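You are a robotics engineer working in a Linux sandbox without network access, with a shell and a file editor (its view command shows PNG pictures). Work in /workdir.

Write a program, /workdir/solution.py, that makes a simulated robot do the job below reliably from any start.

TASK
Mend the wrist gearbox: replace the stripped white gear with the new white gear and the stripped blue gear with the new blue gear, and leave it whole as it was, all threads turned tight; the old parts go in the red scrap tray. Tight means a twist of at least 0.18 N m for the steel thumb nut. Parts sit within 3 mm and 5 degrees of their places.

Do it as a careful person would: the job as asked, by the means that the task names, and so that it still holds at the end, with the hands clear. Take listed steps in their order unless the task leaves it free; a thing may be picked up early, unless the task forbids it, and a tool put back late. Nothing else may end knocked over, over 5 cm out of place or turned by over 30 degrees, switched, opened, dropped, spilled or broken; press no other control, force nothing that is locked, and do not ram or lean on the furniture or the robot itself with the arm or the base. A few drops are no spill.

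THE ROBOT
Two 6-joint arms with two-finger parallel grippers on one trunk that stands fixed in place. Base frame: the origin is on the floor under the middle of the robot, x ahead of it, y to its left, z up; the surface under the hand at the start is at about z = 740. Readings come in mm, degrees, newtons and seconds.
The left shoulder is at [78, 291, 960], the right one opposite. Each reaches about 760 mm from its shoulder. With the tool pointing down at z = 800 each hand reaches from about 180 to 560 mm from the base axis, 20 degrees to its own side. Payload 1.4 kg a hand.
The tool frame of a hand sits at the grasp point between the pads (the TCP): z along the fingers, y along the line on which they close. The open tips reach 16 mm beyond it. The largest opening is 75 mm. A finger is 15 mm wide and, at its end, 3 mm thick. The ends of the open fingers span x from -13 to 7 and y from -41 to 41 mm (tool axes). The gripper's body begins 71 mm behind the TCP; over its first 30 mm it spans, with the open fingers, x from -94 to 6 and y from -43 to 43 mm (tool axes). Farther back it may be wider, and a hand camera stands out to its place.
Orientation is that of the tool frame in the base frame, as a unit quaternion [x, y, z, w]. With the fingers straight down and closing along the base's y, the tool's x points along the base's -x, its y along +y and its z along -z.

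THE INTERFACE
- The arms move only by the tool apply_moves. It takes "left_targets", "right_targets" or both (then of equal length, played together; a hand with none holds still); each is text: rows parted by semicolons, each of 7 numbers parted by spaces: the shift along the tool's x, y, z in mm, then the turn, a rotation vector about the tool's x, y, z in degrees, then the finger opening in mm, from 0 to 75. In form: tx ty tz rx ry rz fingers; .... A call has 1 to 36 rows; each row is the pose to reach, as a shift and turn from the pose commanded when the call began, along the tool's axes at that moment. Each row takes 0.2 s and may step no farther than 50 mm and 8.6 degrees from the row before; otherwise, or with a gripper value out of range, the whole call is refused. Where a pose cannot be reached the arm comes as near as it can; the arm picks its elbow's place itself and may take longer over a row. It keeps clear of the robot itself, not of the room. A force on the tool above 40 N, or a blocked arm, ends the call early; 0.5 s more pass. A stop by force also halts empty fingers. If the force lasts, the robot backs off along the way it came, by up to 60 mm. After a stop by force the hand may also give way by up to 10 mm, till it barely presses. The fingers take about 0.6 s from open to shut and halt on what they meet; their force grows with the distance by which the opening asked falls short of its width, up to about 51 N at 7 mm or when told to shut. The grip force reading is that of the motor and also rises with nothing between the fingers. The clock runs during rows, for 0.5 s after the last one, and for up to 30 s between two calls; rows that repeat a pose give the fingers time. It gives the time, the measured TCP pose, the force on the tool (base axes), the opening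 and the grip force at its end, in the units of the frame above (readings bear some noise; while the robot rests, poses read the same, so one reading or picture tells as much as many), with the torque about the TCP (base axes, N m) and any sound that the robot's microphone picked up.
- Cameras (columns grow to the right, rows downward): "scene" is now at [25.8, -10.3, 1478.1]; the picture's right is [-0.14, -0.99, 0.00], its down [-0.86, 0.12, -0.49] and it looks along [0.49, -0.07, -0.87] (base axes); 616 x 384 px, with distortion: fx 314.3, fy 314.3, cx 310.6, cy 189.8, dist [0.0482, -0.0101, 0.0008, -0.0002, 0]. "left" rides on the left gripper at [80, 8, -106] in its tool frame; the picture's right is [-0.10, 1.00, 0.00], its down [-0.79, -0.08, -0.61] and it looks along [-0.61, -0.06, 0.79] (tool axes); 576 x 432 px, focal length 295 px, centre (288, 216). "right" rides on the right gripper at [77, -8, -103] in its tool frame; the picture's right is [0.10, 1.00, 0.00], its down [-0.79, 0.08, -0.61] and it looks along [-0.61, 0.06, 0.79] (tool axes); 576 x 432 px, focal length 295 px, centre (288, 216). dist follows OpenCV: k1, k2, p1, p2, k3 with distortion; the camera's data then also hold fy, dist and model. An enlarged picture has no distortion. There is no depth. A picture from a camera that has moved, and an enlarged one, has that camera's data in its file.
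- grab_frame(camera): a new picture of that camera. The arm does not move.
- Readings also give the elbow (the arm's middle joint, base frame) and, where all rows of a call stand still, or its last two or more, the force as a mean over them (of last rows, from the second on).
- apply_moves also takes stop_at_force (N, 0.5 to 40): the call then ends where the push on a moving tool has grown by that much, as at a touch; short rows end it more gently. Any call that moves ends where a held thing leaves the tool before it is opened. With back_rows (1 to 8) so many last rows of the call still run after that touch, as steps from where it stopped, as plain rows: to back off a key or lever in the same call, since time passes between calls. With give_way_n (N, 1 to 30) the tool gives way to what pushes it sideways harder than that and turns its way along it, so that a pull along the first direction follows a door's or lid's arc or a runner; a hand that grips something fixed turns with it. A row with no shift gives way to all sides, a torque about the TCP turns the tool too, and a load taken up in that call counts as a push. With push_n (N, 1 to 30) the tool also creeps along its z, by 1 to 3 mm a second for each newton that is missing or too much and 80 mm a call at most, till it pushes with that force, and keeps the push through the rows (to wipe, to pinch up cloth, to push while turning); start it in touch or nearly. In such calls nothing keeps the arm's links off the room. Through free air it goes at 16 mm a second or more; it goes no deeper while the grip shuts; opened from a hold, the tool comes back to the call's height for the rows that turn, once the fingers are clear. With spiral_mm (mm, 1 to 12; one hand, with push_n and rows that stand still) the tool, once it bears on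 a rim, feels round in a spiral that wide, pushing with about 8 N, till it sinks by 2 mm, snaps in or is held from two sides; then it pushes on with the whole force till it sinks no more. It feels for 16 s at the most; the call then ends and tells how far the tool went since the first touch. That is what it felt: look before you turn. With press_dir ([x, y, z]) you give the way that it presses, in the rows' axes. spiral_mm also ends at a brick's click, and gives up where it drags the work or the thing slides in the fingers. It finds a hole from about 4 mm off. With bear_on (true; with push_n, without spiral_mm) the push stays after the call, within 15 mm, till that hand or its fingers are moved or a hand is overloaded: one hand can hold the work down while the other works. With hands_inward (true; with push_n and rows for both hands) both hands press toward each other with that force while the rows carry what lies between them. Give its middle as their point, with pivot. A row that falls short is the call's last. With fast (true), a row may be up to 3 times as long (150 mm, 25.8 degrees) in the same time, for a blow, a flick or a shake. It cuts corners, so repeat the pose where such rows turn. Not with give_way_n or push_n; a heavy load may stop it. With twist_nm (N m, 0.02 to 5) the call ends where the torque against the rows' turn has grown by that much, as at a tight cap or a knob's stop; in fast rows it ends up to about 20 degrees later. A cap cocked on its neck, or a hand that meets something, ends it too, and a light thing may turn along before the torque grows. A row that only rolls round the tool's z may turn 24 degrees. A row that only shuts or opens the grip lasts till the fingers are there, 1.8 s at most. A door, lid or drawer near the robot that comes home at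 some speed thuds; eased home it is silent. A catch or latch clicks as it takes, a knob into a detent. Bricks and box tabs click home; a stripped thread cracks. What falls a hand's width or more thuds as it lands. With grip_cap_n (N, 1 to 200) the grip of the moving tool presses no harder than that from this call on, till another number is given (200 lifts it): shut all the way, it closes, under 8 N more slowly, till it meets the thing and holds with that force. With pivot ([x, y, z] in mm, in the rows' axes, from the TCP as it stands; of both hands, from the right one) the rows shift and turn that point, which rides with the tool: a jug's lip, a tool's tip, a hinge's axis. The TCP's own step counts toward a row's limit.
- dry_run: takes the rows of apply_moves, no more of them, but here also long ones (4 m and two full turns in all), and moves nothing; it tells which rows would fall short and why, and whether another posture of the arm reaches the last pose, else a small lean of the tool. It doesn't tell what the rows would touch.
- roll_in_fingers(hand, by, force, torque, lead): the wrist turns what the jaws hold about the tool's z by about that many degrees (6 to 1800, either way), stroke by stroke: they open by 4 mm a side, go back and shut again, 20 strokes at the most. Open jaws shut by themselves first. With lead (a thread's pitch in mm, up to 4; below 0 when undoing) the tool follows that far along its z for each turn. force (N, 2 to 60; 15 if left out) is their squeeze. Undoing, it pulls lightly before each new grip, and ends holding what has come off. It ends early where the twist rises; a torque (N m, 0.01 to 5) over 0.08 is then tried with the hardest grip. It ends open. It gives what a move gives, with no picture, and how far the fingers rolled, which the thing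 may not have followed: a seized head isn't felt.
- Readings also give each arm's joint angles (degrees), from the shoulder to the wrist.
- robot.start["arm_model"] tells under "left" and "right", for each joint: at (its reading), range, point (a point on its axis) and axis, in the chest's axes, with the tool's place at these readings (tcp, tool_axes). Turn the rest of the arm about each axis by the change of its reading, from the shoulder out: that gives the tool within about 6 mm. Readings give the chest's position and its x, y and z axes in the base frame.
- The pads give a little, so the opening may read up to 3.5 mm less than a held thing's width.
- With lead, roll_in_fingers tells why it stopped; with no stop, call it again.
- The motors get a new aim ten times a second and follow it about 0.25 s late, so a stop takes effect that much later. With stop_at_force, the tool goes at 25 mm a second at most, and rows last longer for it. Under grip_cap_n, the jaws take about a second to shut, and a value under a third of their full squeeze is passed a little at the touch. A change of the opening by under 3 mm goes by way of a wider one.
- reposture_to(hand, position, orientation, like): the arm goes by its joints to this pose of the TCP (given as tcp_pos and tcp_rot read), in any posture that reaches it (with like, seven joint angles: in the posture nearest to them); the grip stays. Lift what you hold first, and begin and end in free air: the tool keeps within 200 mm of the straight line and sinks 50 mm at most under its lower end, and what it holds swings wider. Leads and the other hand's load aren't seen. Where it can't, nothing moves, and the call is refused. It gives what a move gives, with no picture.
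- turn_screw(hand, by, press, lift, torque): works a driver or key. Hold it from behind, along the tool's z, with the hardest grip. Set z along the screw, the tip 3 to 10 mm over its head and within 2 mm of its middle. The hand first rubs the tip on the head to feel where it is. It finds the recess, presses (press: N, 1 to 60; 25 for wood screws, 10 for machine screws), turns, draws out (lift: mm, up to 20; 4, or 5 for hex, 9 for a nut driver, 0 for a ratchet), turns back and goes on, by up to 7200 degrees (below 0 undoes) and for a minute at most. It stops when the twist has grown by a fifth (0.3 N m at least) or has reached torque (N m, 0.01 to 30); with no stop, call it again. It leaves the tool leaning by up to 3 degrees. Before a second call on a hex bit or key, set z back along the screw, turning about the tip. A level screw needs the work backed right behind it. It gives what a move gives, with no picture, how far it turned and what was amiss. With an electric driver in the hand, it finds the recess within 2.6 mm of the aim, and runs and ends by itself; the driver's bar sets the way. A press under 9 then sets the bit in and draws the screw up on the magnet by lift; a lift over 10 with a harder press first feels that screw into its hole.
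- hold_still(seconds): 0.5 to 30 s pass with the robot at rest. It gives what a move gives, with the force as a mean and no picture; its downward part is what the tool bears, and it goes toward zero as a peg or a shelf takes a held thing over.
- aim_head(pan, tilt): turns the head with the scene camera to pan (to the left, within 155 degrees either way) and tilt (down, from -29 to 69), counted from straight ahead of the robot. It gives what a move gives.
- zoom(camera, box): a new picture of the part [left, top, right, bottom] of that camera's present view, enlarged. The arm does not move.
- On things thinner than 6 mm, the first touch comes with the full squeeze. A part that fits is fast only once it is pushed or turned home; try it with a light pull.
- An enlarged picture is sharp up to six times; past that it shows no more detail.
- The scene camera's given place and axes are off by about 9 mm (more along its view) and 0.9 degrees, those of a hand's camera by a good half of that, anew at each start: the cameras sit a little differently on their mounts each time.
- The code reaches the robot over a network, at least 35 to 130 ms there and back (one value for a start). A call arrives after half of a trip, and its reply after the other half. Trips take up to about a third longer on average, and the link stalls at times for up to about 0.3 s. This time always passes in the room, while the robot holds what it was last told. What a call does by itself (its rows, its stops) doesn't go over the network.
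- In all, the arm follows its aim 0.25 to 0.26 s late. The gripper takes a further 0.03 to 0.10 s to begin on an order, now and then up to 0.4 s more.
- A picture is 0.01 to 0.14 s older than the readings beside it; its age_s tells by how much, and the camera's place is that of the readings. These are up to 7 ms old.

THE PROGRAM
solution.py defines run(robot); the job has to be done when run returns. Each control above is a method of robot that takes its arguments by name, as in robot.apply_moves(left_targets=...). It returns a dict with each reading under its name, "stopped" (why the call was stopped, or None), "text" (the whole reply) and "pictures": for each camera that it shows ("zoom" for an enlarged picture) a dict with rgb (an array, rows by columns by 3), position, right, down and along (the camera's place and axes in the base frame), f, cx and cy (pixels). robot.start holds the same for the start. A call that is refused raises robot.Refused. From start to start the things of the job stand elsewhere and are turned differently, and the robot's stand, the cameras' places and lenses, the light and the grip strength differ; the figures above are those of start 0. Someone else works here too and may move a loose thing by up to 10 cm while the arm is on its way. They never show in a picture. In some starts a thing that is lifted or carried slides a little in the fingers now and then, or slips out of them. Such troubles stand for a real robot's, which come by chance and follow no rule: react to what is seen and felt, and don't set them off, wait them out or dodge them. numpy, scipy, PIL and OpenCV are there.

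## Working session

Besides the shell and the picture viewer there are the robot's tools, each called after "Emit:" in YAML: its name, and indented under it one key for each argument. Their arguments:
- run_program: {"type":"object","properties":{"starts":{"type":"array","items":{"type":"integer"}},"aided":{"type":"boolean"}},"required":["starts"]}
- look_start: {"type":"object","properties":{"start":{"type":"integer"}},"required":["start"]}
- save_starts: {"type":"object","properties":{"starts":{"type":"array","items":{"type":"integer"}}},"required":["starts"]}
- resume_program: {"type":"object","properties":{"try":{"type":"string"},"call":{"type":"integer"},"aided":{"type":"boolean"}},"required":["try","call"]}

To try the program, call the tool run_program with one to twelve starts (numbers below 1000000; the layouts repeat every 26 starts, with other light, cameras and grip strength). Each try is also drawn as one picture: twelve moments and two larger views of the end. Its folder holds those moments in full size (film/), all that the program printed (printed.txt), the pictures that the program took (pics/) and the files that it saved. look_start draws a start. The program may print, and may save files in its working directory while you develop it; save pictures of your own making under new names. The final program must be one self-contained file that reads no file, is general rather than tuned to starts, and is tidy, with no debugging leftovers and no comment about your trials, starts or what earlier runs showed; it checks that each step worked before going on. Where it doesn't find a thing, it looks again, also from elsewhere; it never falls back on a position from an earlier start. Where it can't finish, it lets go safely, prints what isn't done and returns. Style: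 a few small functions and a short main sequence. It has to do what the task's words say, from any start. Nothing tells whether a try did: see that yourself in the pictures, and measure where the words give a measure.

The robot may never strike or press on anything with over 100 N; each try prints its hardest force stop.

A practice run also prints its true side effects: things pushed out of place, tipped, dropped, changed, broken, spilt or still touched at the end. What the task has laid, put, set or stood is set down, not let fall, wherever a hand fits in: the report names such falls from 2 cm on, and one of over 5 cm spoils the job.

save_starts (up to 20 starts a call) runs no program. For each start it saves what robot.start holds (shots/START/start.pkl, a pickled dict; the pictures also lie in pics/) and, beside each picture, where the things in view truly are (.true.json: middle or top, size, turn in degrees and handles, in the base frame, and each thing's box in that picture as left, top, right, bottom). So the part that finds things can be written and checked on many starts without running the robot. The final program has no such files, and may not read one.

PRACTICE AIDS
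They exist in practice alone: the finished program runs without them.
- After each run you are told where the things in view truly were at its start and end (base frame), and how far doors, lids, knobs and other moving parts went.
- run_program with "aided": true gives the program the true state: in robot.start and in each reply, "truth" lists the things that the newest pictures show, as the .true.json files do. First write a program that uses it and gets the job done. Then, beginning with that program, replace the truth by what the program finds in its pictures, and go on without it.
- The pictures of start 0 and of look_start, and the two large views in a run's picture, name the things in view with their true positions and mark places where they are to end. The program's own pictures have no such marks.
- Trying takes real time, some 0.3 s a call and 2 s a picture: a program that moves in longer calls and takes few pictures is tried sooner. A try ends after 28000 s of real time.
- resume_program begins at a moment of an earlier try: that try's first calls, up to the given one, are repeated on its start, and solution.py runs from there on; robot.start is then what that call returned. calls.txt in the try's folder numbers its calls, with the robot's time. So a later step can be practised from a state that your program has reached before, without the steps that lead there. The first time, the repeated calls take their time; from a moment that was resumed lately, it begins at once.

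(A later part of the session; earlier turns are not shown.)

Emit:
run_program:
  starts: [2604,2730,2759,2788,2817,2846]
  aided: false

```text
start 2604: the program ran to its end; ended at 894 s after 485 calls; force stops 0; side effects: none; picture: runs/059_start2604/film.png
truly, at the start (base frame, mm): white gear middle [345.0, 274.0, 759.0], turned -6.0 degrees; blue gear middle [386.0, -2.0, 755.0], turned 58.0 degrees; brass gear middle [490.0, -82.0, 809.0], turned -90.0 degrees; bearing bar middle [490.0, -50.0, 824.0], turned -90.0 degrees; steel thumb nut middle [490.0, 38.0, 835.0], turned -90.0 degrees; steel thumb nut middle [490.0, -138.0, 835.0], turned -90.0 degrees; stripped white gear middle [490.0, -19.0, 800.0], turned -90.0 degrees; stripped blue gear middle [490.0, -50.0, 804.0], turned -90.0 degrees; red scrap tray top [490.0, -340.0, 744.0], turned -90.0 degrees; red scrap tray middle [490.0, -340.0, 754.0], turned -90.0 degrees
truly, at the end (base frame, mm): white gear middle [490.0, -19.0, 800.0], turned -20.0 degrees; blue gear middle [490.0, -50.0, 804.0], turned 40.0 degrees; brass gear middle [490.0, -82.0, 809.0], turned -105.0 degrees; bearing bar middle [490.0, -50.0, 824.0], turned -90.0 degrees; steel thumb nut middle [490.0, 38.0, 835.0], turned 56.0 degrees; steel thumb nut middle [490.0, -138.0, 835.0], turned 49.0 degrees; stripped white gear middle [489.0, -374.0, 763.0], turned -101.0 degrees; stripped blue gear middle [490.0, -314.0, 759.0], turned -107.0 degrees; red scrap tray top [490.0, -340.0, 744.0], turned -90.0 degrees; red scrap tray middle [490.0, -340.0, 754.0], turned -90.0 degrees
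The left thumb nut is down on the bar and tight: 0.47 N m read.
The right thumb nut is down on the bar and tight: 0.49 N m read.
The gearbox is mended.

start 2730: the program ran to its end; ended at 943 s after 522 calls; force stops 0; side effects: none; picture: runs/059_start2730/film.png
truly, at the start (base frame, mm): white gear middle [495.0, 230.0, 759.0], turned -79.0 degrees; blue gear middle [401.0, 212.0, 755.0], turned -150.0 degrees; brass gear middle [490.0, 18.0, 809.0], turned -90.0 degrees; bearing bar middle [490.0, 50.0, 824.0], turned -90.0 degrees; steel thumb nut middle [490.0, 138.0, 835.0], turned -90.0 degrees; steel thumb nut middle [490.0, -38.0, 835.0], turned -90.0 degrees; stripped white gear middle [490.0, 81.0, 800.0], turned -90.0 degrees; stripped blue gear middle [490.0, 50.0, 804.0], turned -90.0 degrees; red scrap tray top [490.0, -240.0, 744.0], turned -90.0 degrees; red scrap tray middle [490.0, -240.0, 754.0], turned -90.0 degrees; leaflet middle [683.0, 128.0, 873.0], turned -99.0 degrees
truly, at the end (base frame, mm): white gear middle [490.0, 81.0, 800.0], turned -77.0 degrees; blue gear middle [490.0, 50.0, 804.0], turned -132.0 degrees; brass gear middle [490.0, 18.0, 809.0], turned -87.0 degrees; bearing bar middle [490.0, 50.0, 824.0], turned -90.0 degrees; steel thumb nut middle [490.0, 138.0, 835.0], turned 40.0 degrees; steel thumb nut middle [490.0, -38.0, 835.0], turned 25.0 degrees; stripped white gear middle [491.0, -270.0, 763.0], turned -111.0 degrees; stripped blue gear middle [490.0, -210.0, 759.0], turned -88.0 degrees; red scrap tray top [490.0, -240.0, 744.0], turned -90.0 degrees; red scrap tray middle [490.0, -240.0, 754.0], turned -90.0 degrees
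The left thumb nut is down on the bar and tight: 0.49 N m read.
The right thumb nut is down on the bar and tight: 0.50 N m read.
The gearbox is mended.

start 2759: the program ran to its end; ended at 1011 s after 582 calls; force stops 0; side effects: none; picture: runs/059_start2759/film.png
truly, at the start (base frame, mm): white gear middle [515.0, 283.0, 759.0], turned 161.0 degrees; blue gear middle [367.0, 131.0, 755.0], turned 6.0 degrees; brass gear middle [490.0, 18.0, 809.0], turned -90.0 degrees; bearing bar middle [490.0, 50.0, 824.0], turned -90.0 degrees; steel thumb nut middle [490.0, 138.0, 835.0], turned -90.0 degrees; steel thumb nut middle [490.0, -38.0, 835.0], turned -90.0 degrees; stripped white gear middle [490.0, 81.0, 800.0], turned -90.0 degrees; stripped blue gear middle [490.0, 50.0, 804.0], turned -90.0 degrees; red scrap tray top [490.0, -240.0, 744.0], turned -90.0 degrees; red scrap tray middle [490.0, -240.0, 754.0], turned -90.0 degrees
truly, at the end (base frame, mm): white gear middle [490.0, 81.0, 800.0], turned 149.0 degrees; blue gear middle [490.0, 50.0, 805.0], turned 21.0 degrees; brass gear middle [490.0, 19.0, 809.0], turned -88.0 degrees; bearing bar middle [491.0, 50.0, 824.0], turned -90.0 degrees; steel thumb nut middle [490.0, 138.0, 835.0], turned 47.0 degrees; steel thumb nut middle [490.0, -38.0, 835.0], turned 30.0 degrees; stripped white gear middle [490.0, -268.0, 763.0], turned -108.0 degrees; stripped blue gear middle [488.0, -208.0, 759.0], turned -88.0 degrees; red scrap tray top [490.0, -240.0, 744.0], turned -90.0 degrees; red scrap tray middle [490.0, -240.0, 754.0], turned -90.0 degrees
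The left thumb nut is down on the bar and tight: 0.47 N m read.
the right thumb nut does not find its pin
The right thumb nut is down on the bar and tight: 0.48 N m read.
The gearbox is mended.

start 2788: the program ran to its end; ended at 911 s after 489 calls; force stops 0; side effects: none; picture: runs/059_start2788/film.png
truly, at the start (base frame, mm): white gear middle [562.0, 266.0, 759.0], turned 156.0 degrees; blue gear middle [588.0, 352.0, 755.0], turned -68.0 degrees; brass gear middle [490.0, 18.0, 809.0], turned -90.0 degrees; bearing bar middle [490.0, 50.0, 824.0], turned -90.0 degrees; steel thumb nut middle [490.0, 138.0, 835.0], turned -90.0 degrees; steel thumb nut middle [490.0, -38.0, 835.0], turned -90.0 degrees; stripped white gear middle [490.0, 81.0, 800.0], turned -90.0 degrees; stripped blue gear middle [490.0, 50.0, 804.0], turned -90.0 degrees; red scrap tray top [490.0, -240.0, 744.0], turned -90.0 degrees; red scrap tray middle [490.0, -240.0, 754.0], turned -90.0 degrees
truly, at the end (base frame, mm): white gear middle [490.0, 81.0, 800.0], turned 152.0 degrees; blue gear middle [490.0, 50.0, 804.0], turned -70.0 degrees; brass gear middle [490.0, 18.0, 809.0], turned -25.0 degrees; bearing bar middle [490.0, 49.0, 824.0], turned -90.0 degrees; steel thumb nut middle [490.0, 138.0, 835.0], turned 39.0 degrees; steel thumb nut middle [490.0, -38.0, 835.0], turned 29.0 degrees; stripped white gear middle [491.0, -271.0, 763.0], turned -100.0 degrees; stripped blue gear middle [493.0, -214.0, 759.0], turned -99.0 degrees; red scrap tray top [490.0, -240.0, 744.0], turned -90.0 degrees; red scrap tray middle [490.0, -240.0, 754.0], turned -90.0 degrees
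the new white gear is not where it was
The left thumb nut is down on the bar and tight: 0.47 N m read.
The right thumb nut is down on the bar and tight: 0.47 N m read.
The gearbox is mended.

start 2817: the program ran to its end; ended at 911 s after 502 calls; force stops 0; side effects: none; picture: runs/059_start2817/film.png
truly, at the start (base frame, mm): white gear middle [573.0, 217.0, 759.0], turned 49.0 degrees; blue gear middle [593.0, 315.0, 755.0], turned -47.0 degrees; brass gear middle [490.0, 18.0, 809.0], turned -90.0 degrees; bearing bar middle [490.0, 50.0, 824.0], turned -90.0 degrees; steel thumb nut middle [490.0, 138.0, 835.0], turned -90.0 degrees; steel thumb nut middle [490.0, -38.0, 835.0], turned -90.0 degrees; stripped white gear middle [490.0, 81.0, 800.0], turned -90.0 degrees; stripped blue gear middle [490.0, 50.0, 804.0], turned -90.0 degrees; red scrap tray top [490.0, -240.0, 744.0], turned -90.0 degrees; red scrap tray middle [490.0, -240.0, 754.0], turned -90.0 degrees
truly, at the end (base frame, mm): white gear middle [490.0, 81.0, 800.0], turned 52.0 degrees; blue gear middle [490.0, 50.0, 804.0], turned -49.0 degrees; brass gear middle [490.0, 18.0, 809.0], turned -142.0 degrees; bearing bar middle [490.0, 50.0, 824.0], turned -90.0 degrees; steel thumb nut middle [490.0, 138.0, 835.0], turned 42.0 degrees; steel thumb nut middle [490.0, -38.0, 835.0], turned 51.0 degrees; stripped white gear middle [493.0, -270.0, 763.0], turned -104.0 degrees; stripped blue gear middle [489.0, -210.0, 759.0], turned -89.0 degrees; red scrap tray top [490.0, -240.0, 744.0], turned -90.0 degrees; red scrap tray middle [490.0, -240.0, 754.0], turned -90.0 degrees
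the brass gear slipped out of the fingers
The left thumb nut is down on the bar and tight: 0.52 N m read.
The right thumb nut is down on the bar and tight: 0.46 N m read.
The gearbox is mended.

start 2846: the program ran to its end; ended at 875 s after 481 calls; force stops 0; side effects: none; picture: runs/059_start2846/film.png
truly, at the start (base frame, mm): white gear middle [477.0, 317.0, 759.0], turned 132.0 degrees; blue gear middle [629.0, 299.0, 755.0], turned -179.0 degrees; brass gear middle [490.0, -82.0, 809.0], turned -90.0 degrees; bearing bar middle [490.0, -50.0, 824.0], turned -90.0 degrees; steel thumb nut middle [490.0, 38.0, 835.0], turned -90.0 degrees; steel thumb nut middle [490.0, -138.0, 835.0], turned -90.0 degrees; stripped white gear middle [490.0, -19.0, 800.0], turned -90.0 degrees; stripped blue gear middle [490.0, -50.0, 804.0], turned -90.0 degrees; red scrap tray top [490.0, -340.0, 744.0], turned -90.0 degrees; red scrap tray middle [490.0, -340.0, 754.0], turned -90.0 degrees
truly, at the end (base frame, mm): white gear middle [490.0, -19.0, 800.0], turned 113.0 degrees; blue gear middle [490.0, -50.0, 804.0], turned 175.0 degrees; brass gear middle [490.0, -82.0, 809.0], turned -90.0 degrees; bearing bar middle [490.0, -50.0, 824.0], turned -90.0 degrees; steel thumb nut middle [490.0, 38.0, 835.0], turned 33.0 degrees; steel thumb nut middle [490.0, -138.0, 835.0], turned 49.0 degrees; stripped white gear middle [490.0, -371.0, 763.0], turned -103.0 degrees; stripped blue gear middle [489.0, -309.0, 759.0], turned -108.0 degrees; red scrap tray top [490.0, -340.0, 744.0], turned -90.0 degrees; red scrap tray middle [490.0, -340.0, 754.0], turned -90.0 degrees
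The left thumb nut is down on the bar and tight: 0.47 N m read.
The right thumb nut is down on the bar and tight: 0.51 N m read.
The gearbox is mended.
```

```bash
cd /workdir && cmp solution.py runs/059_start2846/solution.py && echo "same as last run"; grep -nE "open\(|pickle|json|truth|import |start [0-9]|trial run|debug" solution.py; python -m pyflakes solution.py 2>/dev/null | head
```

```text
same as last run
7:from copy import deepcopy
8:from itertools import islice, product
9:from operator import itemgetter
11:import cv2
12:import numpy as np
13:from numpy.linalg import inv, norm
14:from scipy.spatial.transform import Rotation
15:from scipy.stats import qmc
```

View /workdir/runs/059_start2817/film.png

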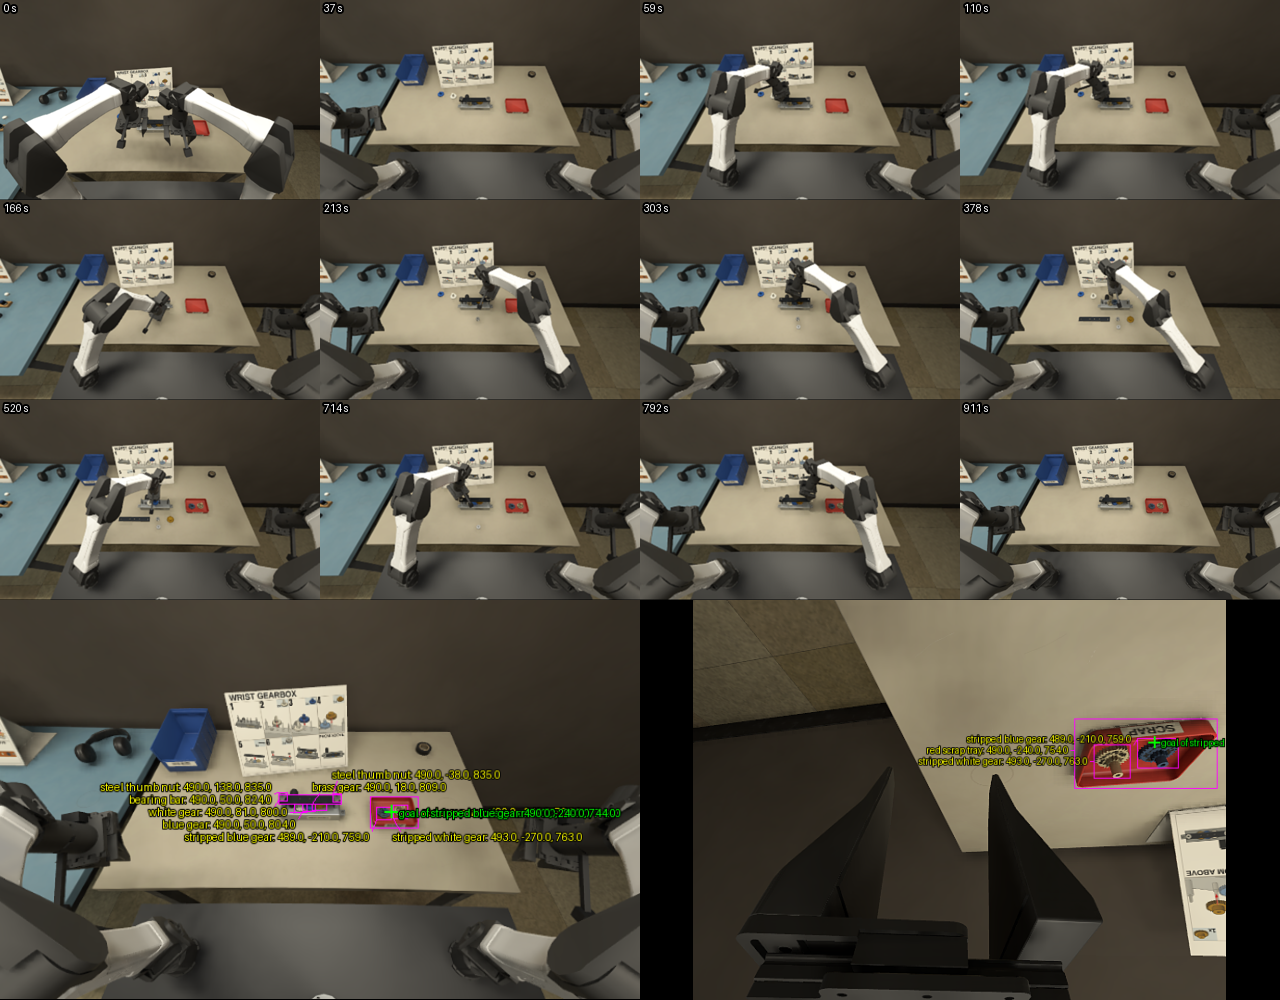

